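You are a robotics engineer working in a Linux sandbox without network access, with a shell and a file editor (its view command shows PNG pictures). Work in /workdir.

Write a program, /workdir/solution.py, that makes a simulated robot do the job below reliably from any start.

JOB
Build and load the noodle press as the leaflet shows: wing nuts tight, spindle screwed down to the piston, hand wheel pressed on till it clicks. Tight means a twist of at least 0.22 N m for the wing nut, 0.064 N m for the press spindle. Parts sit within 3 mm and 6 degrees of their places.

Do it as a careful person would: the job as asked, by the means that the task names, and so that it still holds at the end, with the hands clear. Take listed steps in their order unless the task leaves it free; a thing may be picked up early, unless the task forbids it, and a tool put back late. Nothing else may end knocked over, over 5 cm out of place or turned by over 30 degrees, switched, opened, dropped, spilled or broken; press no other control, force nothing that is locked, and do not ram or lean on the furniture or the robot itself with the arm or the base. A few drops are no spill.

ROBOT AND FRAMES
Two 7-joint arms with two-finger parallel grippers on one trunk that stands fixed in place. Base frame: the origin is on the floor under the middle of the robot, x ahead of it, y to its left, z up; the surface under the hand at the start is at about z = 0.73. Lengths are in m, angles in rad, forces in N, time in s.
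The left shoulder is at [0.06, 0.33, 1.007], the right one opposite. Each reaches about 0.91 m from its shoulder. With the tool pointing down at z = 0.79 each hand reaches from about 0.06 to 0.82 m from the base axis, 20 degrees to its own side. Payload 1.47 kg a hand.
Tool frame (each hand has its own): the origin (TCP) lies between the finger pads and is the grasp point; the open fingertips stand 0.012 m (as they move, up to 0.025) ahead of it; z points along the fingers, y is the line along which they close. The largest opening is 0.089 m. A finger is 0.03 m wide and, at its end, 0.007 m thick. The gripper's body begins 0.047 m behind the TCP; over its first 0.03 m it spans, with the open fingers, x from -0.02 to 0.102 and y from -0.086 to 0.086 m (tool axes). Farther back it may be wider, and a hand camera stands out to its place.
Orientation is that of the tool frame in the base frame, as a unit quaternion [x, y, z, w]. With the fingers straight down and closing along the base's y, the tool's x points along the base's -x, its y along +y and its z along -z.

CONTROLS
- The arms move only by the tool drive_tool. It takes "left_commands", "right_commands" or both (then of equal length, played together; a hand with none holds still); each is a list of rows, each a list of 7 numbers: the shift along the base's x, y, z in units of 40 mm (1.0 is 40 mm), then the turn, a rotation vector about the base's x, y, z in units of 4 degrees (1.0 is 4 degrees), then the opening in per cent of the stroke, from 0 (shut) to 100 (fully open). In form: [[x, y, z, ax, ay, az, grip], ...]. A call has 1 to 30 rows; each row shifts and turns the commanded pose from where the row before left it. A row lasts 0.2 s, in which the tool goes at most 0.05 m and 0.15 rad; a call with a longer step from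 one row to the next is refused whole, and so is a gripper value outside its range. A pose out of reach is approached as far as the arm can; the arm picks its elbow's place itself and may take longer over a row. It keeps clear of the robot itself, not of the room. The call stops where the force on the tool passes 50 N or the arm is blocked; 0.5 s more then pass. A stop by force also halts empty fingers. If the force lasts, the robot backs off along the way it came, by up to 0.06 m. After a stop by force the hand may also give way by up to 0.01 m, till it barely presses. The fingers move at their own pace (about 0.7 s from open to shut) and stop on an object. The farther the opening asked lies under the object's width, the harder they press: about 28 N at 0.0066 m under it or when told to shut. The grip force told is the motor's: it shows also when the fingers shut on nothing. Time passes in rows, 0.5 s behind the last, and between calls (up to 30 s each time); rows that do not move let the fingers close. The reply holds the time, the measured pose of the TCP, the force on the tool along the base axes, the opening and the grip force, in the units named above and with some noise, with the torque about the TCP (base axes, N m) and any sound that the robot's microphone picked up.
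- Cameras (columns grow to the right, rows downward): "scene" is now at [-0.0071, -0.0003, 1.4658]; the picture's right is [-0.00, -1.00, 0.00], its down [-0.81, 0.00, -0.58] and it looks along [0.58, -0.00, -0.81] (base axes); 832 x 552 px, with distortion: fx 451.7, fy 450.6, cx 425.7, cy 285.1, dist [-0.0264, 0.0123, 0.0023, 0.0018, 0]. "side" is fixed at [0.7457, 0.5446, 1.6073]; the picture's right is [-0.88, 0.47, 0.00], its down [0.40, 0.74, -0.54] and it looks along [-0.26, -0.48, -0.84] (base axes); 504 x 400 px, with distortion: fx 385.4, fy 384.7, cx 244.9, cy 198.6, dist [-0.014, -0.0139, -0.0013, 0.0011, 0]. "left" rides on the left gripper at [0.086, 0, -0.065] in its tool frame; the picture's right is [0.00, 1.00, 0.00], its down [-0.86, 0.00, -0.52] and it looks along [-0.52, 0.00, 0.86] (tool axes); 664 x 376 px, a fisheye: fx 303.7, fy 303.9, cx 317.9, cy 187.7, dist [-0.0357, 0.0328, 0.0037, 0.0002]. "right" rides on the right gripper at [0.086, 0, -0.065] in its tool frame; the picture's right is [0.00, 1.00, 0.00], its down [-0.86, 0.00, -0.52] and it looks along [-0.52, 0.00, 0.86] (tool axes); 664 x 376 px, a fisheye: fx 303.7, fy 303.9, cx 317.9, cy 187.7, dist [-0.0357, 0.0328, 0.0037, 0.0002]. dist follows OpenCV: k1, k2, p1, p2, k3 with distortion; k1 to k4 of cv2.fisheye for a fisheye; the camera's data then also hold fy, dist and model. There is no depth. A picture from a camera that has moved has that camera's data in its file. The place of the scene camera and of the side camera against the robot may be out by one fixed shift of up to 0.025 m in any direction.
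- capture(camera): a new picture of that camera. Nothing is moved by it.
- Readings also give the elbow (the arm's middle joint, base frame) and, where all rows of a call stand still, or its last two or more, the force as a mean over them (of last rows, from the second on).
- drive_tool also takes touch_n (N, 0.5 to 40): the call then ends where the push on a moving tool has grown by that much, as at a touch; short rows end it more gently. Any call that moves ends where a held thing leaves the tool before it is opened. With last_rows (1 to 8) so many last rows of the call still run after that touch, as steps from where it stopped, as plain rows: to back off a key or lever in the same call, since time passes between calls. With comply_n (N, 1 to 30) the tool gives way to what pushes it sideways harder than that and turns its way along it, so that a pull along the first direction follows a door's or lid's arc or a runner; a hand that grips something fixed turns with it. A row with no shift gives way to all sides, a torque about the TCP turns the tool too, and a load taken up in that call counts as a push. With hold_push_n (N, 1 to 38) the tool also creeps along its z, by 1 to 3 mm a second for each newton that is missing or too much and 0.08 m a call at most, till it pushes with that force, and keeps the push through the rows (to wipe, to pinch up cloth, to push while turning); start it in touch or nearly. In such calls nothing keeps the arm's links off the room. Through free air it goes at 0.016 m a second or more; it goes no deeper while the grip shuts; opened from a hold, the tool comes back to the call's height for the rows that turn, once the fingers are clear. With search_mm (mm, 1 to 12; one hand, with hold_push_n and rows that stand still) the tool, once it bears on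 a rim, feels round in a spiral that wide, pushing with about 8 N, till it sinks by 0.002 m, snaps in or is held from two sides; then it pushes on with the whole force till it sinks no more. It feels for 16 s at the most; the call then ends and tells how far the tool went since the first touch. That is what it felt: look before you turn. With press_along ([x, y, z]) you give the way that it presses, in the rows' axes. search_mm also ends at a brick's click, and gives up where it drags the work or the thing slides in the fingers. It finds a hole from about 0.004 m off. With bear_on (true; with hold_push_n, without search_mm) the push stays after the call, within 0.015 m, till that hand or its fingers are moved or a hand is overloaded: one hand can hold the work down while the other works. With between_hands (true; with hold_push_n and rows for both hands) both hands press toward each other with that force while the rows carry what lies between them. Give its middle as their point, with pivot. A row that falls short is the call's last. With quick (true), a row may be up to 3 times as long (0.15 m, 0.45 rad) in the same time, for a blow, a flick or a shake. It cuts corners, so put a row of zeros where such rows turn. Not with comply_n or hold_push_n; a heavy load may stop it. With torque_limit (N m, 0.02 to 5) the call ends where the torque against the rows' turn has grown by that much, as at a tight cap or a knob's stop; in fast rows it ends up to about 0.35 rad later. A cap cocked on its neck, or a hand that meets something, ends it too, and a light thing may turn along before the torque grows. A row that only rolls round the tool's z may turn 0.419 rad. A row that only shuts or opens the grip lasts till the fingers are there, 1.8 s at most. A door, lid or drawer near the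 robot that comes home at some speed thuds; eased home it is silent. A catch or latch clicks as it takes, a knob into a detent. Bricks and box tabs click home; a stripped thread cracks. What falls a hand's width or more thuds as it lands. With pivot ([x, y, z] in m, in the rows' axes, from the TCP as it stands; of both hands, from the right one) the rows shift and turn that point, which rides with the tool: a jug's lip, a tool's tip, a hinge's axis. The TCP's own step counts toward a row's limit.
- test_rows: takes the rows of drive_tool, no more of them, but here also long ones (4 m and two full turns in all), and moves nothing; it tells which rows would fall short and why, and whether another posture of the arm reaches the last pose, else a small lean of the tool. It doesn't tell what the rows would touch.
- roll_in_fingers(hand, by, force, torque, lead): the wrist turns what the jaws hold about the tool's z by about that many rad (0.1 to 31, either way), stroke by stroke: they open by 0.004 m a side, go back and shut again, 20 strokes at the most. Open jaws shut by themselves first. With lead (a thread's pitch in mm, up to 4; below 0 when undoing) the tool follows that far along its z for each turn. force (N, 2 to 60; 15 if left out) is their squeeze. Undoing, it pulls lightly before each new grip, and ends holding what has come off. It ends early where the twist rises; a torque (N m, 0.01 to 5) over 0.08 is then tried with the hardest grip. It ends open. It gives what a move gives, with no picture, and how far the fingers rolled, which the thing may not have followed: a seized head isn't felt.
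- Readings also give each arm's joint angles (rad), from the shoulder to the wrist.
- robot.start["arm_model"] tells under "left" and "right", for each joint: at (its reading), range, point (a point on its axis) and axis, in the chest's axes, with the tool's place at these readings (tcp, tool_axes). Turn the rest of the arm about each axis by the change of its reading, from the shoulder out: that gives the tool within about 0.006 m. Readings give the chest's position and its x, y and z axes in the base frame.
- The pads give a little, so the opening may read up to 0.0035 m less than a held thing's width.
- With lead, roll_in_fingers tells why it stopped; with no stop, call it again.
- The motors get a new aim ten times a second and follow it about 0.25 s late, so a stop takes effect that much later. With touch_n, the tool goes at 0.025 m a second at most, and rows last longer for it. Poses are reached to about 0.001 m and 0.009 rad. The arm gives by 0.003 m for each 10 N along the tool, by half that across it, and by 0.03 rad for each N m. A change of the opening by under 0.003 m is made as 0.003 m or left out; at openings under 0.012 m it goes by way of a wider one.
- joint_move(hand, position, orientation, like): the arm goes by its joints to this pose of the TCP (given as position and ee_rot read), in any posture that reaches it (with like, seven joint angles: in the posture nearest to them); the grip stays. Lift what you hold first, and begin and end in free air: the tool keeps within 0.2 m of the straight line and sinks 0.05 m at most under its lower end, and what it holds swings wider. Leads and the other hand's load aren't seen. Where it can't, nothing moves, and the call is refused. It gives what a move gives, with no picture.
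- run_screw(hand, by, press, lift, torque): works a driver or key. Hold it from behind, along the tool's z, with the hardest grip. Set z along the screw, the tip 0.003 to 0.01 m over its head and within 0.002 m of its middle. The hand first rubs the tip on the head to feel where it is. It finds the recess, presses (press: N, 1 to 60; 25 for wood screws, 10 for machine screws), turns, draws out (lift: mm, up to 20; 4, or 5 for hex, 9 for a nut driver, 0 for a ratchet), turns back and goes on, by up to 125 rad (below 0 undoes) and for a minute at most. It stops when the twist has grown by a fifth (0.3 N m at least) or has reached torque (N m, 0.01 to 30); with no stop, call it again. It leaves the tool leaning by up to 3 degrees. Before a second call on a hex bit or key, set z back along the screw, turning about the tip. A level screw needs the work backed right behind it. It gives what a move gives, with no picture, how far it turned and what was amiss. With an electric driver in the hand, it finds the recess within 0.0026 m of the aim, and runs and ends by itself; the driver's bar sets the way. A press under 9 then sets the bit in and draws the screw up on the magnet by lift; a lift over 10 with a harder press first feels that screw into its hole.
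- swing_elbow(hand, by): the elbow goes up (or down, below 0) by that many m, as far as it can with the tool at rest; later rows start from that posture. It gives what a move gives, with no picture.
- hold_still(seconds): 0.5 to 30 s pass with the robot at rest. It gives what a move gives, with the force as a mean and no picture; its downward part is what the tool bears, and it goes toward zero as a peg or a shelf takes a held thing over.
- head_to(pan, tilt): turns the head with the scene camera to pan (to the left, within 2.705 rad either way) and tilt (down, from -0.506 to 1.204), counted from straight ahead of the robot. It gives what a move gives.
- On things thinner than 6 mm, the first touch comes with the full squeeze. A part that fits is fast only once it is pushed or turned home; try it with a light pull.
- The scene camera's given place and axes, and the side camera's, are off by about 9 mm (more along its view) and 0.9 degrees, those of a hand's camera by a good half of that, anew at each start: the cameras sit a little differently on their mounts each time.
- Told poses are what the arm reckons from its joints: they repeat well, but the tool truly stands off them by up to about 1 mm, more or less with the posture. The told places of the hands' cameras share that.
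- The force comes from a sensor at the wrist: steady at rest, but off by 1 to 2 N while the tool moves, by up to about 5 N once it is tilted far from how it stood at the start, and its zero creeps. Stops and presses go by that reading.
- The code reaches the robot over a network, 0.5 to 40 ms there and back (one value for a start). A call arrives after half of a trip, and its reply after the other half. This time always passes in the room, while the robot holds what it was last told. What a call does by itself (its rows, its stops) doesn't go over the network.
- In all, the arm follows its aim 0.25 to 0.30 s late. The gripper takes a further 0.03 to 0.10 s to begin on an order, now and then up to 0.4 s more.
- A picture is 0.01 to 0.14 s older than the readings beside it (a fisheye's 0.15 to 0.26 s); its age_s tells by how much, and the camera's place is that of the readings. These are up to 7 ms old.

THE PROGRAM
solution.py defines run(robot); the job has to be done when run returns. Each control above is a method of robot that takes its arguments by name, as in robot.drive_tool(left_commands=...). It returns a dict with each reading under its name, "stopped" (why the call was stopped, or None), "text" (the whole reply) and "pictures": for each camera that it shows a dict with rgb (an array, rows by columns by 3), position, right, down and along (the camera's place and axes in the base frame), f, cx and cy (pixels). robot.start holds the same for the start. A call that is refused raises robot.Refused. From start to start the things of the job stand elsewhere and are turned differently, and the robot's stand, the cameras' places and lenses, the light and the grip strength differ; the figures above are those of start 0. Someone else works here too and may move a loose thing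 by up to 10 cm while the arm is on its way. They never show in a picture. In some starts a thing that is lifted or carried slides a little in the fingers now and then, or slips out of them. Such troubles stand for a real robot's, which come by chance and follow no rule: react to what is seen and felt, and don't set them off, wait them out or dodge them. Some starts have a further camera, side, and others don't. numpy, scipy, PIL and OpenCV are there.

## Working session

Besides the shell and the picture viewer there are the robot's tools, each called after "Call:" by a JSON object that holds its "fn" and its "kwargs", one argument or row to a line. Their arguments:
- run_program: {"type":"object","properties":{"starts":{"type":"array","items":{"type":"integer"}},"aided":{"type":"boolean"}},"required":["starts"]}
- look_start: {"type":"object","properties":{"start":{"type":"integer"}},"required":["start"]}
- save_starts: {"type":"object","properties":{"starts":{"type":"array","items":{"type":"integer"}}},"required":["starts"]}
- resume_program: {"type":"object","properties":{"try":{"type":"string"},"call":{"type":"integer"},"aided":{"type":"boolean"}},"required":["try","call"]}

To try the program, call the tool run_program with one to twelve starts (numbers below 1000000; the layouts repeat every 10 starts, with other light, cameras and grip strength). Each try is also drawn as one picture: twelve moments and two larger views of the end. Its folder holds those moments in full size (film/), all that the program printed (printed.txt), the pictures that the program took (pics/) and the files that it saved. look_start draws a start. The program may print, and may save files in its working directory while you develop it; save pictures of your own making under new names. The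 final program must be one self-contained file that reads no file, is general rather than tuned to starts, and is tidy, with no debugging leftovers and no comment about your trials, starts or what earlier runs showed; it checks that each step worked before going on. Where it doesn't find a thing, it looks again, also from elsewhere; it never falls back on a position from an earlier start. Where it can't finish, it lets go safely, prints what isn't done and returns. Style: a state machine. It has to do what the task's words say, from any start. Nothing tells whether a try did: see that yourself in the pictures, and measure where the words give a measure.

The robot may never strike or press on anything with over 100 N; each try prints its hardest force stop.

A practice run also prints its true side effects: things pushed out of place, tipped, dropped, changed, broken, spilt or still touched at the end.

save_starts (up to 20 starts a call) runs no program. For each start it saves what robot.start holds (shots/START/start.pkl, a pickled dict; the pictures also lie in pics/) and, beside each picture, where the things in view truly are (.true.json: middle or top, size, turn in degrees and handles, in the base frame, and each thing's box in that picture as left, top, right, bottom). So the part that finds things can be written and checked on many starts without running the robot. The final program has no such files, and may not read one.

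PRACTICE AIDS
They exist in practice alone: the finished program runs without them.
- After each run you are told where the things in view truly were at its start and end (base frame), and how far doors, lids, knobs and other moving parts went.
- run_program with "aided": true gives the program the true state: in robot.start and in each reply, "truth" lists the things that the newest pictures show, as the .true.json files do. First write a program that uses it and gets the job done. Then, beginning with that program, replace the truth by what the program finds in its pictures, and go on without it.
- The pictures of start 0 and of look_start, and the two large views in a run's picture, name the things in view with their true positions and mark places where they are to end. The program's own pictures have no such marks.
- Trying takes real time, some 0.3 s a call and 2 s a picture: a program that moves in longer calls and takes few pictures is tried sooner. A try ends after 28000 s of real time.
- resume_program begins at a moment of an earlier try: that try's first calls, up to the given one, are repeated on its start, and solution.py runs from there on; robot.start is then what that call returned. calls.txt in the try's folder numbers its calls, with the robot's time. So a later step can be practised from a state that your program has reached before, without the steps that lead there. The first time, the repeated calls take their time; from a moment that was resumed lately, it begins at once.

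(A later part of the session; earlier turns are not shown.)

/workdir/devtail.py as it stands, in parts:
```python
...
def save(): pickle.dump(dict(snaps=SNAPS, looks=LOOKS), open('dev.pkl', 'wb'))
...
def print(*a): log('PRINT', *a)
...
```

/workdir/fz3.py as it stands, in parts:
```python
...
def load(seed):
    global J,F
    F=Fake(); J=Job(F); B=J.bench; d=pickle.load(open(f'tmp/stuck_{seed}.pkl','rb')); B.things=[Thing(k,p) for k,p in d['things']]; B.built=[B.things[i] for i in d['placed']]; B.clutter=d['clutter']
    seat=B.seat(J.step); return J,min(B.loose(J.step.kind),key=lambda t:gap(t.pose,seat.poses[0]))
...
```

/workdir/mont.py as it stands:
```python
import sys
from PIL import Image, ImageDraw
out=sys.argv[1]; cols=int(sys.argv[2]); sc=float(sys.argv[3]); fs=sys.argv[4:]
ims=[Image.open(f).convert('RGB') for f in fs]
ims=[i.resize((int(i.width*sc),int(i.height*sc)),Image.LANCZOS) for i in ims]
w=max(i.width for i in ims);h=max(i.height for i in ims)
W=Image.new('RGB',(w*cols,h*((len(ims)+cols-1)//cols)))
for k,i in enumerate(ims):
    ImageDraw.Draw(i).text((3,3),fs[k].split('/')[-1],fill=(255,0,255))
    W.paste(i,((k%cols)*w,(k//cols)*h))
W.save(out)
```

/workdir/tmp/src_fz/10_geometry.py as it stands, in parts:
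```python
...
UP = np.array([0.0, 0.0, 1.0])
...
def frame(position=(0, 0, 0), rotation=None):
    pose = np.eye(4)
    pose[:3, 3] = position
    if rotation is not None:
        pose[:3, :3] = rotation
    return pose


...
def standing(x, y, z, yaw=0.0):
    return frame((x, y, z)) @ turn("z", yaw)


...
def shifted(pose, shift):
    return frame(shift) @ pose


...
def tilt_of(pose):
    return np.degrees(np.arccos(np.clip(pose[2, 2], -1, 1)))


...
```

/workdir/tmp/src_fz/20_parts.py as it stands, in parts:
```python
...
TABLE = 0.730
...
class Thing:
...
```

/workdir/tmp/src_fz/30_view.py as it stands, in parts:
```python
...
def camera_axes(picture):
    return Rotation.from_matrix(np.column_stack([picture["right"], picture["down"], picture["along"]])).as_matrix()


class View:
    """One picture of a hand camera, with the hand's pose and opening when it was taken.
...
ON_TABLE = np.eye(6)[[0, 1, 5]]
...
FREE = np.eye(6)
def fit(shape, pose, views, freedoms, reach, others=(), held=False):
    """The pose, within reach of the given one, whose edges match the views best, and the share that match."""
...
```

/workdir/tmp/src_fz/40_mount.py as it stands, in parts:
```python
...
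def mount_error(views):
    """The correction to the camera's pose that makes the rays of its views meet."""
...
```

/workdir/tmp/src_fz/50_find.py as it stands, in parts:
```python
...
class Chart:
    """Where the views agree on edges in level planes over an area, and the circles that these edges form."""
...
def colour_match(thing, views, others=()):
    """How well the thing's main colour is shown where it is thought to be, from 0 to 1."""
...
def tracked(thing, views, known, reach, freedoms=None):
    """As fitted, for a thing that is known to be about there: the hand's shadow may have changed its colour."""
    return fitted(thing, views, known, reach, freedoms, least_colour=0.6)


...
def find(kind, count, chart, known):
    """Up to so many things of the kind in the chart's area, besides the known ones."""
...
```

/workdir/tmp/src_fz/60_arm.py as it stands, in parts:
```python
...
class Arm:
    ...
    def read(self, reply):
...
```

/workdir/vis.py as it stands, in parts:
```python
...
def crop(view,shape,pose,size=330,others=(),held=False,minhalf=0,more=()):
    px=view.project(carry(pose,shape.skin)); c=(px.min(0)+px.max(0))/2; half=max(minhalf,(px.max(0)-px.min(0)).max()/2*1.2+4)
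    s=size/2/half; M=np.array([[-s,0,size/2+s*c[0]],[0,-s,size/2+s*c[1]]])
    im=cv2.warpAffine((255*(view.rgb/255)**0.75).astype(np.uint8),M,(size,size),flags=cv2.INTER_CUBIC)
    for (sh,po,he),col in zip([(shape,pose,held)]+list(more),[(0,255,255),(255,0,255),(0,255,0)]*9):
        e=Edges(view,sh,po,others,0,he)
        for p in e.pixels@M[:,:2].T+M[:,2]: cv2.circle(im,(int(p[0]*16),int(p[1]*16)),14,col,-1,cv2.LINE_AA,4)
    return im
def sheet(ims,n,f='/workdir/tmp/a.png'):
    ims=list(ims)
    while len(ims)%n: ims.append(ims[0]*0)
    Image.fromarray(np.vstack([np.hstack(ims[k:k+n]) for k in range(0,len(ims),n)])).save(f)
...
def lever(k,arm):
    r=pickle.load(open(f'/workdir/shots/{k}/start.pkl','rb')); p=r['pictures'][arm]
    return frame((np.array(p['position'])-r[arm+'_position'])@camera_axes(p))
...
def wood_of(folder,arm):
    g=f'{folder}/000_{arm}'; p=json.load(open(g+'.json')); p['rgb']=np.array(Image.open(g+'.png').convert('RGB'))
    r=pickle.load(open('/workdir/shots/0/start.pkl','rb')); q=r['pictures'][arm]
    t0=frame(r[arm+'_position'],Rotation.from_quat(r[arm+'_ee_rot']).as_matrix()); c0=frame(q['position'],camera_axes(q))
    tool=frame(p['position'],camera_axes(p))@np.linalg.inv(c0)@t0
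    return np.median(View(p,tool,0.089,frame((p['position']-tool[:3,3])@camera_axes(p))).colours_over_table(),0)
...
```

View /workdir/tmp/a.png

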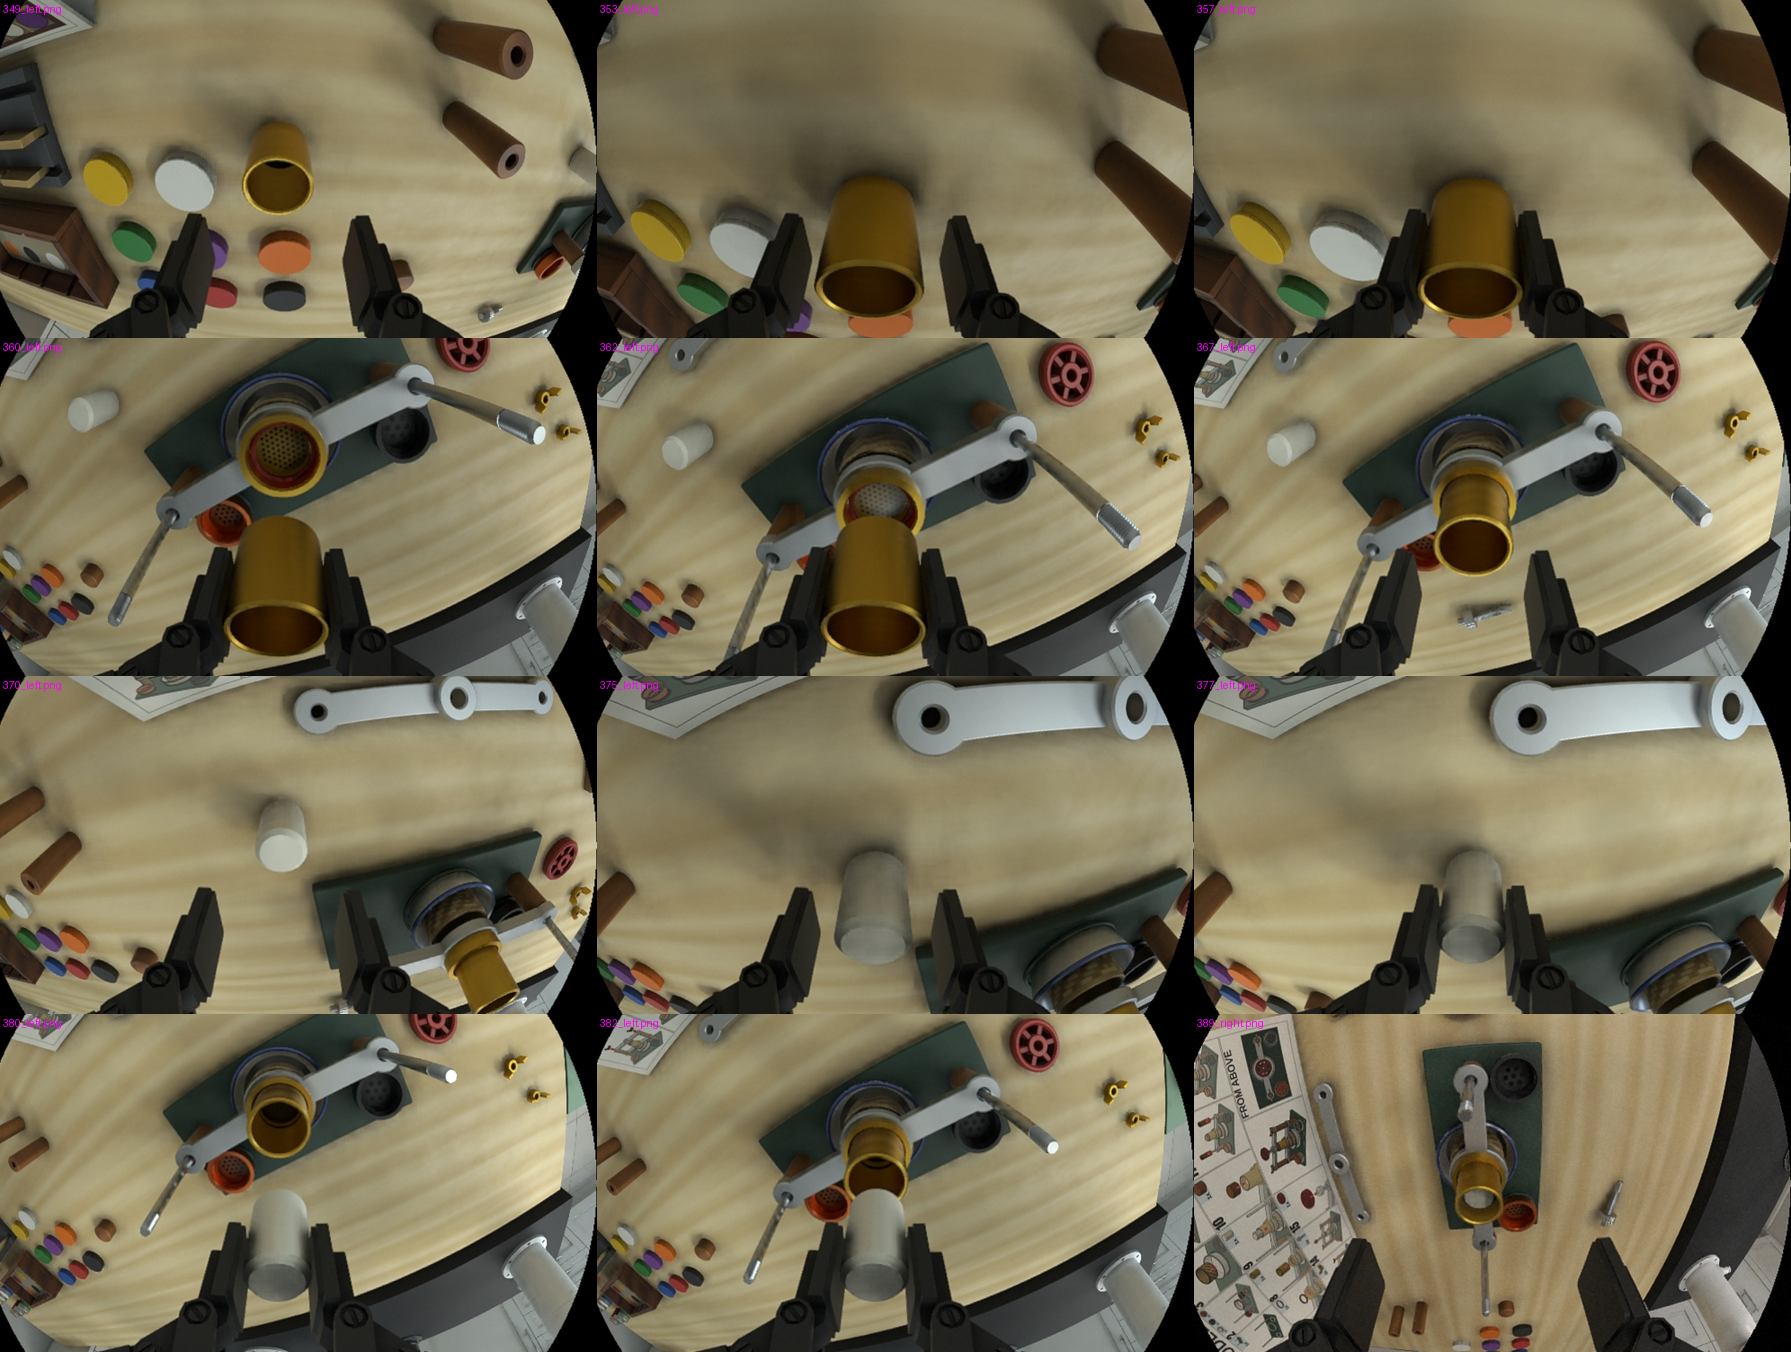

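View /workdir/runs/042_start84/film.png

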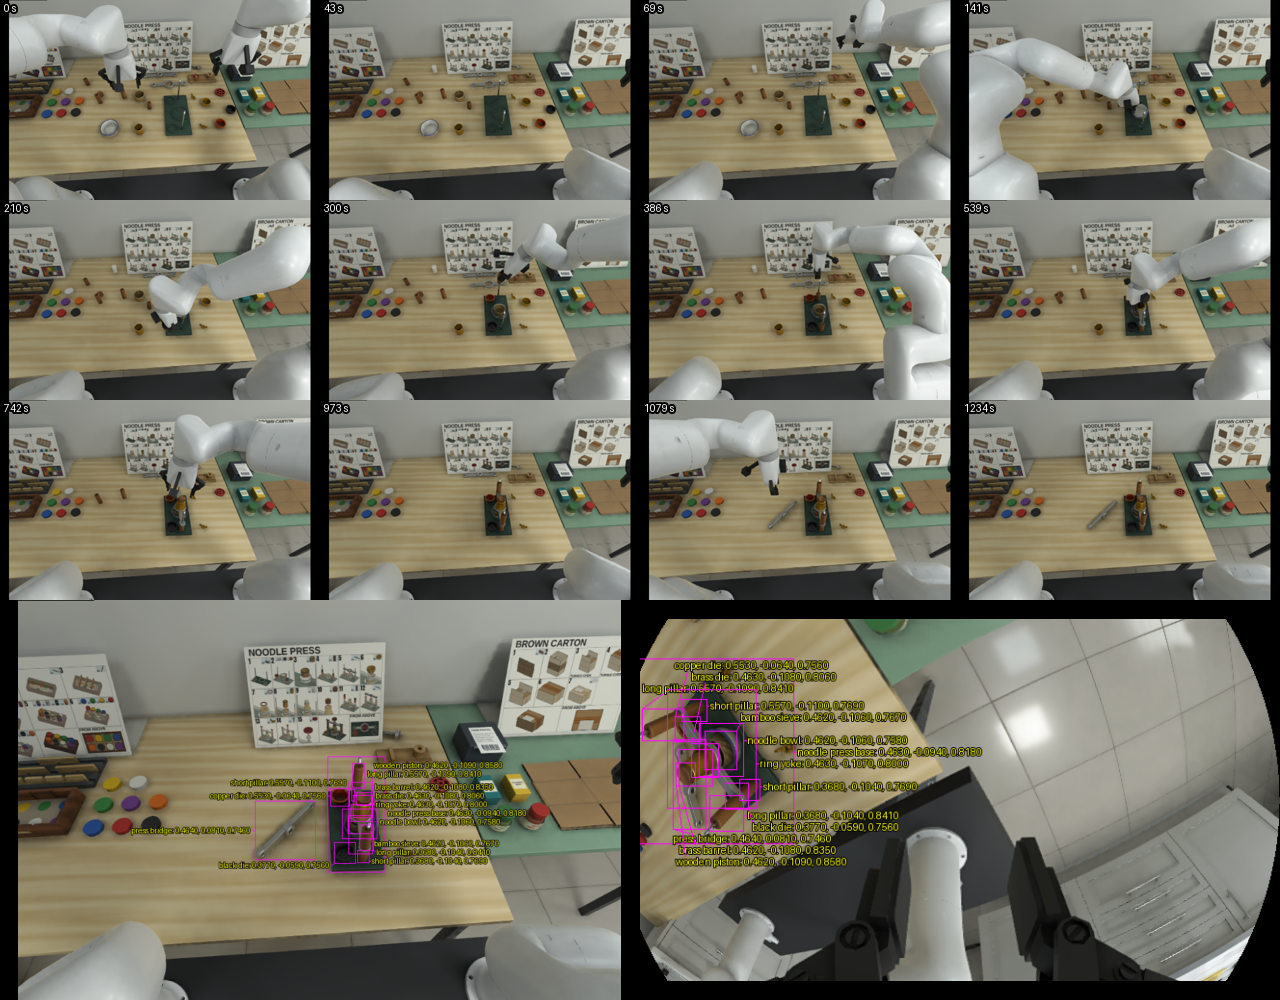

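```bash
cd /workdir && ls runs/042_start84/pics | grep png | sed -n 100,220p | tr '\n' ' '; cat src/50_find.py | sed -n 120,239p
```

```text
361_left.png 364_left.png 369_left.png 371_left.png 379_left.png 381_left.png 383_left.png 385_left.png 387_left.png 390_left.png 395_right.png 399_right.png 402_right.png 405_right.png 407_right.png 409_right.png 411_right.png 417_right.png 419_right.png 421_right.png 423_right.png 429_right.png 431_right.png 433_right.png 435_right.png 437_right.png 440_right.png 443_right.png 448_right.png 451_right.png 454_right.png 456_right.png 458_right.png 460_right.png 465_right.png 470_left.png 474_left.png 477_left.png 480_left.png 482_left.png 490_left.png 494_left.png 498_left.png 501_left.png 504_left.png 506_left.png 516_left.png 521_right.png 525_right.png 527_right.png 534_right.png 536_right.png 538_right.png 540_right.png 542_right.png 544_right.png 551_left.png 555_left.png 557_left.png 560_left.png 565_left.png 570_right.png 574_right.png 576_right.png 586_left.png 588_left.png 590_left.png 592_left.png 594_left.png 596_left.png 600_left.png 606_left.png 608_left.png 610_left.png 612_left.png 614_left.png 616_left.png 620_left.png 626_left.png 628_left.png 630_left.png 632_left.png 634_left.png 636_left.png 639_left.png 645_left.png 647_left.png 649_left.png 651_left.png 653_left.png 655_left.png 660_left.png 665_left.png 667_left.png 669_left.png 671_left.png 673_left.png 675_left.png     def pose_near(self, shape, spot, tilts):
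        """The pose near the spot, tilted about so far, in which the shape is filled with the colour and the air around it is not."""
        span, step, upright = shape.radius + 0.03, 0.002, tilts == STANDING
        axes = [np.arange(c - span, c + span, step) for c in spot[:2]] + [np.arange(TABLE - step, TABLE + 0.08, step)]
        volume = self.at(grid(*axes)).reshape(*map(len, axes))
        inside, around = (RANDOM.permutation(points)[:80] - shape.middle for points in (shape.skin, shape.halo))
        probes, signs = np.vstack([0.85 * inside, around]), np.r_[np.ones(len(inside)), -0.6 * np.ones(len(around))]
        free = np.array([0, 0, 1.0]) if upright else np.ones(3)
        turns = Rotation.from_euler("ZYZ", RANDOM.uniform((0, tilts[0], 0), (360, tilts[1], 360), (4000, 3)), degrees=True)
        places = spot + shape.radius / 3 * noise(4000, 3)
        for spread in (0.005, 0.003, 0.002, 0.001, 0.0):
            points = np.float32(probes) @ np.float32(turns.inv().as_matrix())
            resting = TABLE - points[:, :len(inside), 2].min(1) / 0.85
            places[:, 2] = TABLE + shape.middle[2] if upright else np.maximum(places[:, 2], resting)
            points += (places - [axis[0] for axis in axes])[:, None]
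            cells = [(points[..., k] / step + 0.5).astype(np.int16).clip(0, len(axes[k]) - 1) for k in range(3)]
            scores = volume[tuple(cells)] @ signs
            leaders = np.argsort(-scores)[:60]
            kin = np.repeat(leaders, 25)
            turns = Rotation.from_rotvec(spread / shape.radius * 1.5 * free * noise(len(kin), 3)) * turns[kin]
            places = places[kin] + spread * noise(len(kin), 3)
        return frame(places[0], turns[0].as_matrix()) @ frame(-shape.middle)


def fitted(thing, views, known, reach, freedoms=None, least_colour=0.0):
    """The thing at the pose near its own that the views bear out best, with a score for edges and colour together."""
    if freedoms is None:
        freedoms = FREE if tilt_of(thing.pose) > 5 or thing.kind == "spindle" else SLIDING if thing.shape.round else ON_TABLE
    others = [other for other in known if other is not thing and other.kind != "leaflet"]
    views = best_views(views, thing)
    if not views:
        return replace(thing, score=0.0)
    pose, score = fit(thing.shape, thing.pose, views, freedoms, reach, [(other.shape, other.pose) for other in others])
    moved = replace(thing, pose=pose)
    moved.score = score * np.clip(2 * colour_match(moved, views, others), least_colour, 1) ** 0.5
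    return moved


def tracked(thing, views, known, reach, freedoms=None):
    """As fitted, for a thing that is known to be about there: the hand's shadow may have changed its colour."""
    return fitted(thing, views, known, reach, freedoms, least_colour=0.6)


def plausible(thing, known):
    """Whether the thing would rest steadily, without sharing its room with the table or with a known thing."""
    skin = thing.skin
    near = [other for other in known if np.linalg.norm(other.middle - thing.middle) < other.shape.radius + thing.shape.radius]
    borne = np.any([skin[:, 2] < TABLE + 0.0035] + [other.holds(skin, 0.0035) for other in near], 0)
    if not borne.any() or thing.sunk > 0.004:
        return False
    steady = cv2.pointPolygonTest(cv2.convexHull(np.float32(skin[borne, :2])), skin[:, :2].mean(0), True) > -0.005
    return steady and not any(o.holds(skin, -0.0015).mean() > 0.04 or o.holds(skin, 0.001).mean() > 0.4 for o in near)


def by_rims(kind, chart, known):
    """Upright candidates, from the circles of their top faces."""
    shape = SHAPES[kind]
    floors = [TABLE, TABLE + RIB] if kind == "seal" else [TABLE]
    places = [place for floor in floors for place in chart.circles(shape.solids[0], floor, 14 if kind == "base" else 9)]
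    poses = [frame(place) if shape.round else chart.headings(shape, place) for place in places]
    return [fitted(Thing(kind, pose), chart.views, known, 0.003) for pose in poses]


def tipped(thing, views, known):
    """The best of the poses that are found by tipping a lying thing about either of its ends."""
    for height, angle in 2 * list(itertools.product((0.8, 0.3), (-0.7, -0.4, -0.15, 0.15, 0.4, 0.7))):
        level = np.cross(UP, thing.pose[:3, 2]) + 0.05 * noise(3)
        hinge = frame(carry(thing.pose, height * thing.shape.high[2] * UP))
        pose = twisted(hinge, np.r_[0, 0, 0, angle * level / np.linalg.norm(level)]) @ np.linalg.inv(hinge) @ thing.pose
        other = fitted(replace(thing, pose=pose), views, known, 0.005, FREE)
        thing = max(thing, other, key=lambda thing: thing.score + 0.1 * plausible(thing, known))
    return thing


def by_colour(kind, chart, known, tilts):
    """Candidates from patches of the thing's colour."""
    shape, views, upright = SHAPES[kind], chart.views, tilts == STANDING
    tinge = Tinge(views, shape.solids[0].colour, known)
    found = [fitted(Thing(kind, tinge.pose_near(shape, spot, tilts)), views, known, 0.005, None if upright else FREE)
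             for spot in tinge.spots(chart.area, 8)]
    return found if upright else [tipped(thing, views, known) for thing in sorted(found, key=lambda thing: -thing.score)[:3]]


def find(kind, count, chart, known):
    """Up to so many things of the kind in the chart's area, besides the known ones."""
    ways = [by_rims, *(functools.partial(by_colour, tilts=tilts) for tilts in (STANDING, LYING, ANY_WAY))]
    found = []
    for way in ways[{"wing nut": 1, "dough": 1, "spindle": 2}.get(kind, 0):]:
        for thing in sorted(way(kind, chart, known) if len(found) < count else [], key=lambda thing: -thing.score):
            if len(found) < count and thing.score > sure(kind) and plausible(thing, known + found):
                found.append(thing)
    return found


def sure(kind):
    """The score from which a thing counts as seen."""
    return {"dough": 0.25, "wing nut": 0.25, "spindle": 0.28}.get(kind, 0.36)


def find_clutter(views, known):
    """Points on the edges of things that are not part of the job: no view shows them empty, most show an edge."""
    maps = []
    for view in views:
        tint = view.tint(view.smooth)
        bare = np.maximum(likeness(tint, "table"), likeness(tint, "side table")) > 0.15
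        empty = np.maximum(cv2.erode(bare.astype(np.uint8), np.ones((5, 5))), view.outline(known))
        edged = view.tensor[..., 0] + view.tensor[..., 2] > 4 * view.tensor[..., 3]
        maps.append(np.dstack([empty, edged, np.ones_like(empty)]) * view.open_sky[..., None])
    found = []
    for height in TABLE + np.arange(0.008, 0.14, 0.004):
        points = np.float32(grid(spaced(0.28, 0.92, 0.004), spaced(-0.62, 0.62, 0.004), [height]))
        votes = np.zeros((len(points), 2), np.float32)
        for view, shown in zip(views, maps):
            if len(points):
                shown = sampled(shown, view.project(points))
                points, votes = points[shown[:, 0] < 0.5], (votes + shown[:, 1:])[shown[:, 0] < 0.5]
        found.append(points[(votes[:, 1] > 3.5) & (votes[:, 0] > 0.85 * votes[:, 1])])
    return np.vstack(found)
```

```bash
cd /workdir && P=runs/042_start84/pics; python3 mont.py tmp/a.png 3 0.9 $P/527_right.png $P/551_left.png $P/557_left.png $P/565_left.png $P/570_right.png $P/576_right.png $P/588_left.png $P/594_left.png $P/600_left.png $P/620_left.png $P/639_left.png $P/660_left.png
```

```text
(no output)
```

View /workdir/tmp/a.png

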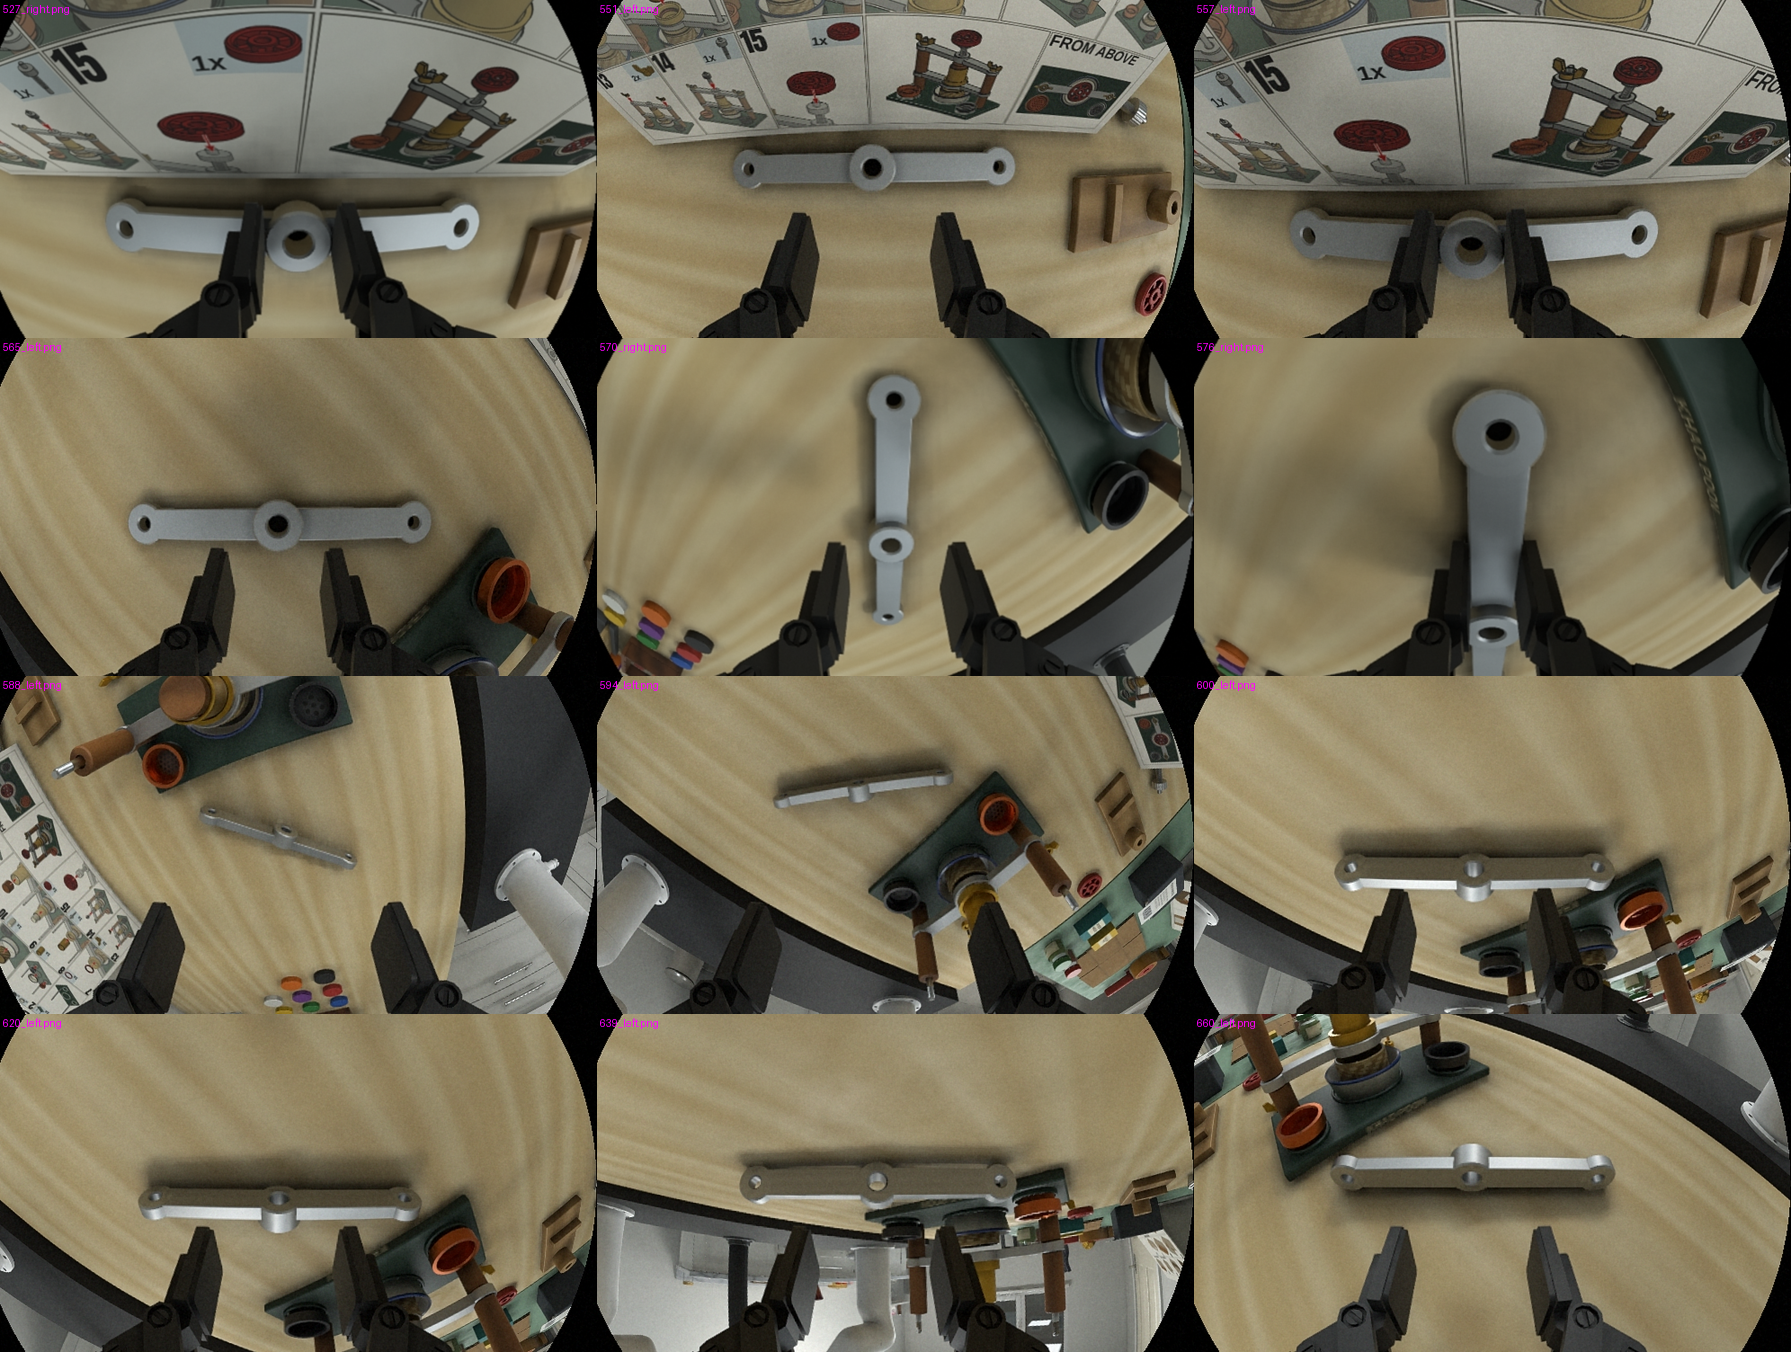

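```bash
cd /workdir && cat vis.py; cat runs/042_start84/pics/600_left.json; sed -n 1,75p src/30_view.py; cat src/40_mount.py | head -20; ls runs/042_start84/pics | grep png | head -30 | tr '\n' ' '
```

```text
import glob,pickle,json,time,sys
from PIL import Image
exec(''.join(open(f).read() for f in sorted(glob.glob('/workdir/src/*.py'))))
def mkview(c,mount=np.eye(4)):
    h=c['cam']; r=c['read']
    return View(c,frame(r[h+'_position'],Rotation.from_quat(r[h+'_ee_rot']).as_matrix()),r[h+'_width'],mount)
def crop(view,shape,pose,size=330,others=(),held=False,minhalf=0,more=()):
    px=view.project(carry(pose,shape.skin)); c=(px.min(0)+px.max(0))/2; half=max(minhalf,(px.max(0)-px.min(0)).max()/2*1.2+4)
    s=size/2/half; M=np.array([[-s,0,size/2+s*c[0]],[0,-s,size/2+s*c[1]]])
    im=cv2.warpAffine((255*(view.rgb/255)**0.75).astype(np.uint8),M,(size,size),flags=cv2.INTER_CUBIC)
    for (sh,po,he),col in zip([(shape,pose,held)]+list(more),[(0,255,255),(255,0,255),(0,255,0)]*9):
        e=Edges(view,sh,po,others,0,he)
        for p in e.pixels@M[:,:2].T+M[:,2]: cv2.circle(im,(int(p[0]*16),int(p[1]*16)),14,col,-1,cv2.LINE_AA,4)
    return im
def sheet(ims,n,f='/workdir/tmp/a.png'):
    ims=list(ims)
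    while len(ims)%n: ims.append(ims[0]*0)
    Image.fromarray(np.vstack([np.hstack(ims[k:k+n]) for k in range(0,len(ims),n)])).save(f)
def label(im,t):
    cv2.putText(im,t,(3,14),cv2.FONT_HERSHEY_SIMPLEX,0.45,(255,255,255),3); cv2.putText(im,t,(3,14),cv2.FONT_HERSHEY_SIMPLEX,0.45,(200,0,0),1); return im
TN={'noodle press base':'base','noodle bowl':'bowl','bamboo sieve':'sieve','ring yoke':'yoke','press bridge':'bridge','red seal':'seal','brass barrel':'barrel','rice dough':'dough','wooden piston':'piston'}
def truth(i):
    T={}
    for f in glob.glob(f'/workdir/shots/{i}/pics/*.true.json'):
        for t in json.load(open(f))['things']: T[(t['name'],tuple(t['centre']))]=t
    return [(TN.get(t['name'],t['name']),standing(*t['centre'][:2],t['foot_top_z'][0],t['yaw'])) for t in T.values()]
def survey(i):
    M=pickle.load(open('/workdir/tmp/mounts.pkl','rb'))
    return [mkview(c,M[i,c['cam']]) for c in pickle.load(open(f'/workdir/runs/005_start{i}/pics.pkl','rb'))[1:]]
def looks(run):
    d=pickle.load(open(f'/workdir/runs/{run}/dev.pkl','rb')); out={}
    fs=[f for f in sorted(glob.glob(f'/workdir/runs/{run}/pics/*.json'),key=lambda f:int(f.split('/')[-1].split('_')[0])) if 'true' not in f and f.endswith(('left.json','right.json'))]
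    fs=[f for f in fs if not f.split('/')[-1].startswith('000_')][-len(d['looks']):]
    for L,f in zip(d['looks'],fs): L['file']=f; L['pic']=json.load(open(f)); out[L['n']]=L
    return out
def lever(k,arm):
    r=pickle.load(open(f'/workdir/shots/{k}/start.pkl','rb')); p=r['pictures'][arm]
    return frame((np.array(p['position'])-r[arm+'_position'])@camera_axes(p))
@functools.cache
def wood_of(folder,arm):
    g=f'{folder}/000_{arm}'; p=json.load(open(g+'.json')); p['rgb']=np.array(Image.open(g+'.png').convert('RGB'))
    r=pickle.load(open('/workdir/shots/0/start.pkl','rb')); q=r['pictures'][arm]
    t0=frame(r[arm+'_position'],Rotation.from_quat(r[arm+'_ee_rot']).as_matrix()); c0=frame(q['position'],camera_axes(q))
    tool=frame(p['position'],camera_axes(p))@np.linalg.inv(c0)@t0
    return np.median(View(p,tool,0.089,frame((p['position']-tool[:3,3])@camera_axes(p))).colours_over_table(),0)
def lview(L,mount=None):
    p=dict(L['pic']); p['rgb']=np.array(Image.open(L['file'][:-4]+'png').convert('RGB'))
    if mount is None:
        mount=L['mount']
        if np.linalg.norm(mount[:3,3])<0.05: mount=lever(0,L['arm'])@mount
    return View(p,L['tool'],L['opening'],mount,wood_of(L['file'].rsplit('/',1)[0],L['arm']))
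def lthings(L): return [Thing(k,p) for k,p in L['things']]
def overlay(L,kinds=None,scale=1):
    v=lview(L); im=cv2.resize((255*(v.rgb/255)**0.8).astype(np.uint8),None,fx=scale,fy=scale,interpolation=cv2.INTER_CUBIC); T=lthings(L)
    items=[(t.shape,t.pose,False) for t in T if (kinds is None or t.kind in kinds) and t.kind!='leaflet']
    if L['held'] is not None: items.append((SHAPES[L['kind']],L['tool']@L['held'],True))
    for sh,po,he in items:
        e=Edges(v,sh,po,[(s,p) for s,p,_ in items if p is not po],0,he)
        for p in (e.pixels+0.5)*scale-0.5: cv2.circle(im,(int(p[0]*16),int(p[1]*16)),10,(255,0,255) if he else (0,255,255),-1,cv2.LINE_AA,4)
    return label(np.ascontiguousarray(im[::-1,::-1]),f"#{L['n']} {L['state']} {L['kind']}")
def pre(k):
    d=pickle.load(open(f'/workdir/tmp/pre_{k}.pkl','rb'))
    Ls=[L for L in looks(f'011_start{k}').values() if L['state']=='survey'][:20]
    return [Thing(a,b) for a,b in d['things']],[lview(L,d['mounts'][L['arm']=='right']) for L in Ls]
{"position": [0.5675, 0.1984, 0.8713], "right": [0.7389, -0.6737, 0.0156], "down": [-0.4884, -0.5195, 0.7011], "along": [-0.4641, -0.5257, -0.7129], "f": 303.7, "cx": 317.9, "cy": 187.7, "fy": 303.9, "dist": [-0.0357, 0.0328, 0.0037, 0.0002], "model": "fisheye", "age_s": 0.169}# ---------------------------------------------------------------- pictures

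SHADES = np.float32([[1 / 3, 1 / 3, 1 / 3], [1, -1, 0], [0, 1, -1]])


def sampled(image, pixels):
    flat = pixels.reshape(-1, 2).astype(np.float32)
    padded = np.resize(flat, (-(-len(flat) // 1024), 1024, 2))
    values = cv2.remap(image, padded, None, cv2.INTER_LINEAR, borderMode=cv2.BORDER_REPLICATE)
    return values.reshape(-1, *image.shape[2:])[:len(flat)].reshape(*pixels.shape[:-1], *image.shape[2:]).astype(np.float32)


def tint_against(colours, reference):
    """For each colour: its brightness, red over green and green over blue, as logarithms against the reference's."""
    return np.log((colours + np.float32(8)) / np.float32(reference + 8)) @ SHADES.T


def as_bytes(*shares):
    return (255 * np.dstack(shares) + 0.5).astype(np.uint8)


def camera_axes(picture):
    return Rotation.from_matrix(np.column_stack([picture["right"], picture["down"], picture["along"]])).as_matrix()


class View:
    """One picture of a hand camera, with the hand's pose and opening when it was taken.
    Wood is the colour in which this camera shows the table."""

    def __init__(self, picture, tool, opening, mount, wood=None):
        self.pose = frame(tool[:3, 3], camera_axes(picture)) @ mount
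        self.tool, self.opening, self.wood = tool, opening, wood
        self.focal = np.array([picture["f"], picture["fy"]])
        self.centre = np.array([picture["cx"], picture["cy"]])
        self.lens = np.r_[np.asarray(picture["dist"])[::-1], 1.0]
        self.rgb = np.asarray(picture["rgb"])
        smooth = cv2.GaussianBlur(self.rgb.astype(np.float32), (0, 0), 0.8)
        dx, dy = (cv2.Sobel(smooth, cv2.CV_32F, *order, scale=1 / 8) for order in ((1, 0), (0, 1)))
        tensor = np.dstack([(dx * dx).sum(2), (dx * dy).sum(2), (dy * dy).sum(2), (0.025 * (smooth.mean(2) + 40)) ** 2])
        self.tensor = (tensor * np.minimum(8, 32000 / (tensor[..., 0] + tensor[..., 2] + 1))[..., None]).round().astype(np.int16)
        self.smooth = smooth.round().astype(np.uint8)
        self.open_sky = self.unmasked()

    @property
    def eye(self):
        return self.pose[:3, 3]

    def colours_over_table(self):
        pixels = self.project(grid(spaced(0.25, 0.78, 0.008), spaced(-0.4, 0.45, 0.008), [TABLE]))
        return sampled(self.smooth, pixels)[self.covers(pixels)]

    def table(self):
        """The colour of the bare table in this picture."""
        colours = self.colours_over_table()
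        wooden = (np.abs(tint_against(colours, self.wood)) < (0.7, 0.07, 0.11)).all(1)
        return np.median(colours[wooden], 0) if wooden.sum() > 50 else self.wood

    def tint(self, colours):
        return tint_against(colours, self.table)

    def outline(self, things, wanted=lambda solid: True):
        """1 where the wanted solids of the things lie in the picture."""
        mask = np.zeros(self.rgb.shape[:2], np.uint8)
        for thing in things:
            for solid in filter(wanted, thing.shape.solids):
                pixels = self.project(carry(thing.pose, solid.patches))
                for spot in pixels.round().astype(np.int32):
                    cv2.fillConvexPoly(mask, cv2.convexHull(spot), 1)
        return cv2.dilate(mask, np.ones((5, 5)))

    def hide(self, thing):
        self.open_sky = self.open_sky * (1 - self.outline([thing]))

    def project(self, points):
# ---------------------------------------------------------------- how a camera sits on its mount

def matched_rays(views):
    """For each spot that two views both show: the two views' numbers and their rays toward it."""
    sift = cv2.SIFT_create(contrastThreshold=0.02, enable_precise_upscale=True)
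    found = [sift.detectAndCompute(cv2.cvtColor(v.rgb, cv2.COLOR_RGB2GRAY), v.open_sky) for v in views]
    rays = [view.rays(cv2.KeyPoint_convert(spots)) for view, (spots, _) in zip(views, found)]
    pairs = [(i, j, rays[i][best.queryIdx], rays[j][best.trainIdx])
             for i, j in itertools.combinations(range(len(views)), 2)
             for best, second in cv2.BFMatcher().knnMatch(found[i][1], found[j][1], k=2)
             if best.distance < 0.75 * second.distance]
    return [np.array(column) for column in zip(*pairs)]


def mount_error(views):
    """The correction to the camera's pose that makes the rays of its views meet."""
    first, second, first_rays, second_rays = matched_rays(views)
    told = np.array([view.pose for view in views])

    def misses(twist):
000_left.png 000_right.png 000_scene.png 000_side.png 006_left.png 009_left.png 011_left.png 013_left.png 016_left.png 018_left.png 021_left.png 023_left.png 026_left.png 028_left.png 035_right.png 037_right.png 040_right.png 042_right.png 045_right.png 047_right.png 050_right.png 052_right.png 055_right.png 057_right.png 064_left.png 068_left.png 072_left.png 076_left.png 078_left.png 084_left.png 
```

```bash
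cd /workdir && cat > fin.py <<'EOF'
# views of a run of the final build
exec(open('/workdir/vis.py').read())
_r=pickle.load(open('/workdir/shots/0/start.pkl','rb'))
def _rel(arm):
    q=_r['pictures'][arm]; t0=frame(_r[arm+'_position'],Rotation.from_quat(_r[arm+'_ee_rot']).as_matrix())
    return np.linalg.inv(frame(q['position'],camera_axes(q)))@t0
def names(run): return sorted([f.split('/')[-1][:-4] for f in glob.glob(f'/workdir/runs/{run}/pics/*.png') if f.endswith(('left.png','right.png')) and '/000_' not in f],key=lambda s:int(s.split('_')[0]))
def raw(run,name,opening,mount=None):
    g=f'/workdir/runs/{run}/pics/{name}'; arm=name.split('_')[1]; p=json.load(open(g+'.json')); p['rgb']=np.array(Image.open(g+'.png').convert('RGB'))
    tool=frame(p['position'],camera_axes(p))@_rel(arm)
    return View(p,tool,opening,lever(0,arm) if mount is None else mount,wood_of(f'/workdir/runs/{run}/pics',arm))
@functools.cache
def mount_of(run,arm):
    import os
    f=f'/workdir/tmp/mount_{run}_{arm}.npy'
    if not os.path.exists(f): np.save(f,lever(0,arm)@mount_error([raw(run,n,0.089) for n in names(run)[:20] if n.endswith(arm)]))
    return np.load(f)
def fview(run,n,opening=0.089):
    name=next(s for s in names(run) if int(s.split('_')[0])==n)
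    return raw(run,name,opening,mount_of(run,name.split('_')[1]))
EOF
cat > /tmp/t1.py <<'EOF'
exec(open('/workdir/fin.py').read())
np.set_printoptions(precision=2,suppress=True,linewidth=200)
run='042_start84'
base=Thing('base',standing(0.463,-0.094,TABLE,178)); known=[base]
vs=[fview(run,n) for n in (586,588,590,592,594,596)]
ch=Chart(vs,[(0.3,0.62),(-0.08,0.24)])
b=find('bridge',1,ch,known)[0]; print(b.score,b.middle,tilt_of(b.pose),b.sunk)
b.pose=shifted(b.pose,b.sunk*UP); ims=[]
for n,w in((600,0.054),(620,0.054),(639,0.054),(660,0.054)):
    v=fview(run,n,w)
    for fr in (None,ON_TABLE):
        s=tracked(b,[v],known,0.005,fr)
        print(n,round(s.score,2),(s.middle-b.middle)*1e3,round(tilt_of(s.pose)),round(s.sunk*1e3,1),'colour',colour_match(s,[v],known), 'edges',fit(b.shape,b.pose,[v],FREE if fr is None else fr,0.005)[1])
        if fr is None: ims.append(crop(v,b.shape,b.pose,700,more=[(s.shape,s.pose,False)]))
sheet(ims,2)
EOF
export OMP_NUM_THREADS=1 OPENBLAS_NUM_THREADS=1; python3 /tmp/t1.py; sed -n 75,200p src/30_view.py
```

```text
0.4547540099225184 [0.15 0.06 0.75] 41.56445565055106 0.0021950696868998643
600 0.72 [ 2.85 -5.09  2.22] 17 0.0 colour 0.5179785490036011 edges 0.7165308406204723
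600 0.19 [10.57  5.    0.  ] 42 0.0 colour 0.03989091515541077 edges 0.2470483630879907
620 0.64 [ 2.05 -4.69  1.28] 22 0.0 colour 0.5405732989311218 edges 0.6412586882124799
620 0.26 [-10.14  -1.42   0.  ] 42 0.0 colour 0.6363100409507751 edges 0.2561022005036617
639 0.35 [ 8.52 -1.73  5.5 ] 1 0.0 colour 0.9344679117202759 edges 0.3538569272430926
639 0.14 [21.46  6.82  0.  ] 42 0.0 colour 0.04582219943404198 edges 0.1702421588279259
660 0.67 [0.99 2.   1.75] 21 0.0 colour 0.5415250062942505 edges 0.6745903309248242
660 0.21 [ 8.58 12.52  0.  ] 42 0.0 colour 0.061138611286878586 edges 0.26608362520153483
    def project(self, points):
        eye, axes, lens, focal, centre = (values.astype(points.dtype) for values in
                                          (self.eye, self.pose[:3, :3], self.lens, self.focal, self.centre))
        local = (points - eye) @ axes
        across = np.hypot(local[..., 0], local[..., 1]) + 1e-12
        angle = np.minimum(np.arctan2(across, local[..., 2]), 1.5)
        return local[..., :2] * (angle * np.polyval(lens, angle * angle) / across)[..., None] * focal + centre

    def rays(self, pixels):
        """Unit directions in the camera's own axes."""
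        flat = (pixels - self.centre) / self.focal
        bent = np.linalg.norm(flat, axis=1) + 1e-12
        angle = bent
        for _ in range(8):
            angle = bent / np.polyval(self.lens, angle * angle)
        return np.column_stack([flat * (np.sin(angle) / bent)[:, None], np.cos(angle)])

    def unmasked(self):
        """1 where the picture shows the room, 0 on the fingers and outside the lens's circle."""
        mask = np.zeros(self.rgb.shape[:2], np.uint8)
        cv2.circle(mask, tuple(int(c) for c in self.centre), int(1.03 * self.focal[0]), 1, -1)
        mask[:2] = mask[-2:] = mask[:, :2] = mask[:, -2:] = 0
        for solid in finger_shape(round(1000 * self.opening)).solids:
            outline = cv2.convexHull(self.project(carry(self.tool, solid.edges()[:, :3])).astype(np.int32))
            cv2.fillConvexPoly(mask, outline, 0)
        return cv2.erode(mask, np.ones((5, 5)))

    def covers(self, pixels):
        return sampled(self.open_sky, pixels) > 0.5

    def nearness(self, points, distance):
        """A weight for each point: 1 up to the distance from the camera, falling quickly beyond."""
        away = points - np.float32(self.eye)
        return np.minimum(distance ** 2 / np.einsum("...i,...i", away, away), 1) ** 2


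class Edges:
    """The visible edges of a shape in one view, each with the picture's edges that lie across it."""

    def __init__(self, view, shape, pose, others, reach, held=False):
        local = shape.edges(carry(np.linalg.inv(pose), view.eye))
        points, tangents = carry(pose, local[:, :3]), local[:, 3:] @ pose[:3, :3].T
        pixels = view.project(points)
        along = view.project(points + 1e-4 * tangents) - pixels
        scale = np.linalg.norm(view.focal) / np.sqrt(2) / np.linalg.norm(points - view.eye, axis=1)
        length = np.linalg.norm(along, axis=1)
        seen = (length > 0.25e-4 * scale) & (view.covers(pixels) | held)
        blockers = [(shape, pose), *others] + [(finger_shape(round(1000 * view.opening)), view.tool)] * held
        for blocker, where in blockers:
            seen[seen] = ~blocker.hides(where, points[seen], view.eye - 0.03 * (view.eye - pose[:3, 3]))
        self.view, self.points, self.pixels, self.scale = view, points[seen], pixels[seen], scale[seen]
        self.normals = along[seen, ::-1] * (1, -1) / length[seen, None]
        moved = np.stack([view.project(self.points + 1e-4 * axis) - self.pixels for axis in np.eye(3)], 1)
        self.slopes = (moved * self.normals[:, None]).sum(2) / 1e-4
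        self.offsets, self.weights = self.crossings(int(reach * scale.max()) + 4) if seen.any() else [np.zeros((0, 6))] * 2

    def crossings(self, span):
        """Offsets (pixels) and weights of the six clearest picture edges along each normal."""
        steps = np.arange(-span, span + 1)
        xx, xy, yy, noise = np.moveaxis(
            sampled(self.view.tensor, self.pixels[:, None] + steps[:, None] * self.normals[:, None]), 2, 0)
        nx, ny = self.normals[:, :1], self.normals[:, 1:]
        energy = np.maximum(xx * nx * nx + 2 * xy * nx * ny + yy * ny * ny, 0)
        clarity = np.maximum(2 * energy - xx - yy, 0) / (xx + yy + 3 * noise)
        before, here, after = (np.sqrt(energy[:, k:len(steps) - 2 + k]) for k in range(3))
        weights = clarity[:, 1:-1] * ((here > before) & (here >= after))
        offsets = steps[1:-1] + np.clip(0.5 * (after - before) / np.maximum(2 * here - before - after, 1e-6), -0.5, 0.5)
        best = np.argsort(-weights, axis=1)[:, :6]
        return np.take_along_axis(offsets, best, 1), np.take_along_axis(weights, best, 1)

    def jacobian(self, origin):
        """How each edge moves across itself, in pixels, as the shape shifts and turns about the origin."""
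        return np.hstack([self.slopes, np.cross(self.points - origin, self.slopes)])


def agreement(offsets, weights, moves, blur):
    return weights * np.exp(-0.5 * ((offsets - moves[..., None]) / blur) ** 2)


def aligned(jacobian, offsets, weights, start, stiffness, blurs):
    """The parameters that lay the model's edges on the picture's, by soft matching with a shrinking blur."""
    step = start
    for blur in blurs:
        match = agreement(offsets, weights, jacobian @ step, blur)
        total = match.sum(1)
        target, trust = (match * offsets).sum(1) / (total + 1e-9), total / (total + 0.15)
        step = np.linalg.solve(jacobian.T @ (jacobian * trust[:, None]) + np.diag(stiffness), jacobian.T @ (trust * target))
    return step


ON_TABLE = np.eye(6)[[0, 1, 5]]
SLIDING = np.eye(6)[:2]
SHIFTING = np.eye(6)[:3]
UPRIGHT = np.eye(6)[[0, 1, 2, 5]]
FREE = np.eye(6)


def fit(shape, pose, views, freedoms, reach, others=(), held=False):
    """The pose, within reach of the given one, whose edges match the views best, and the share that match."""
    score, turning = 0.0, np.abs(freedoms[:, 3:]).sum(1) > 0
    for scan in (reach, 0.0015, 0.0):
        edges = [Edges(view, shape, pose, others, scan, held) for view in views]
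        offsets, weights = np.vstack([e.offsets for e in edges]), np.vstack([e.weights for e in edges])
        if len(offsets) < 12:
            return pose, 0.0
        jacobian = np.vstack([e.jacobian(pose[:3, 3]) for e in edges]) @ freedoms.T
        step = np.zeros(len(freedoms))
        if scan > 0.0015:
            pitch = max(0.0007, scan / 8)
            trials = grid(*[spaced(-scan, scan, pitch)] * 2)
            few = slice(None, None, 1 + len(offsets) // 400)
            blur = max(1.0, 0.6 * pitch * np.concatenate([e.scale for e in edges]).mean())
            trials = np.pad(trials, ((0, 0), (0, len(freedoms) - 2)))
            spread = np.where(turning, scan / shape.radius, scan) / 2
            for narrowing in (1.0, 0.5, 0.25, 0.0) if len(freedoms) > 2 else (0.0,):
                scores = agreement(offsets[few], weights[few], trials @ jacobian[few].T, blur).max(2).mean(1)
                leaders = trials[np.argsort(-scores)[:10]]
                trials = np.vstack([leaders, np.repeat(leaders, 25, 0) + narrowing * spread * noise(250, len(freedoms))])
            step = leaders[0]
        stiffness = np.where(turning, 1 / 0.1 ** 2, 1 / 0.003 ** 2)
        step = aligned(jacobian, offsets, weights, step, stiffness, [2.0] * 4 + [1.4] * 4 + [1.0] * 5 if scan else [0.9] * 5)
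        pose = twisted(pose, step @ freedoms)
        score = float(agreement(offsets, weights, jacobian @ step, 1.0).max(1).mean())
    return pose, score
```

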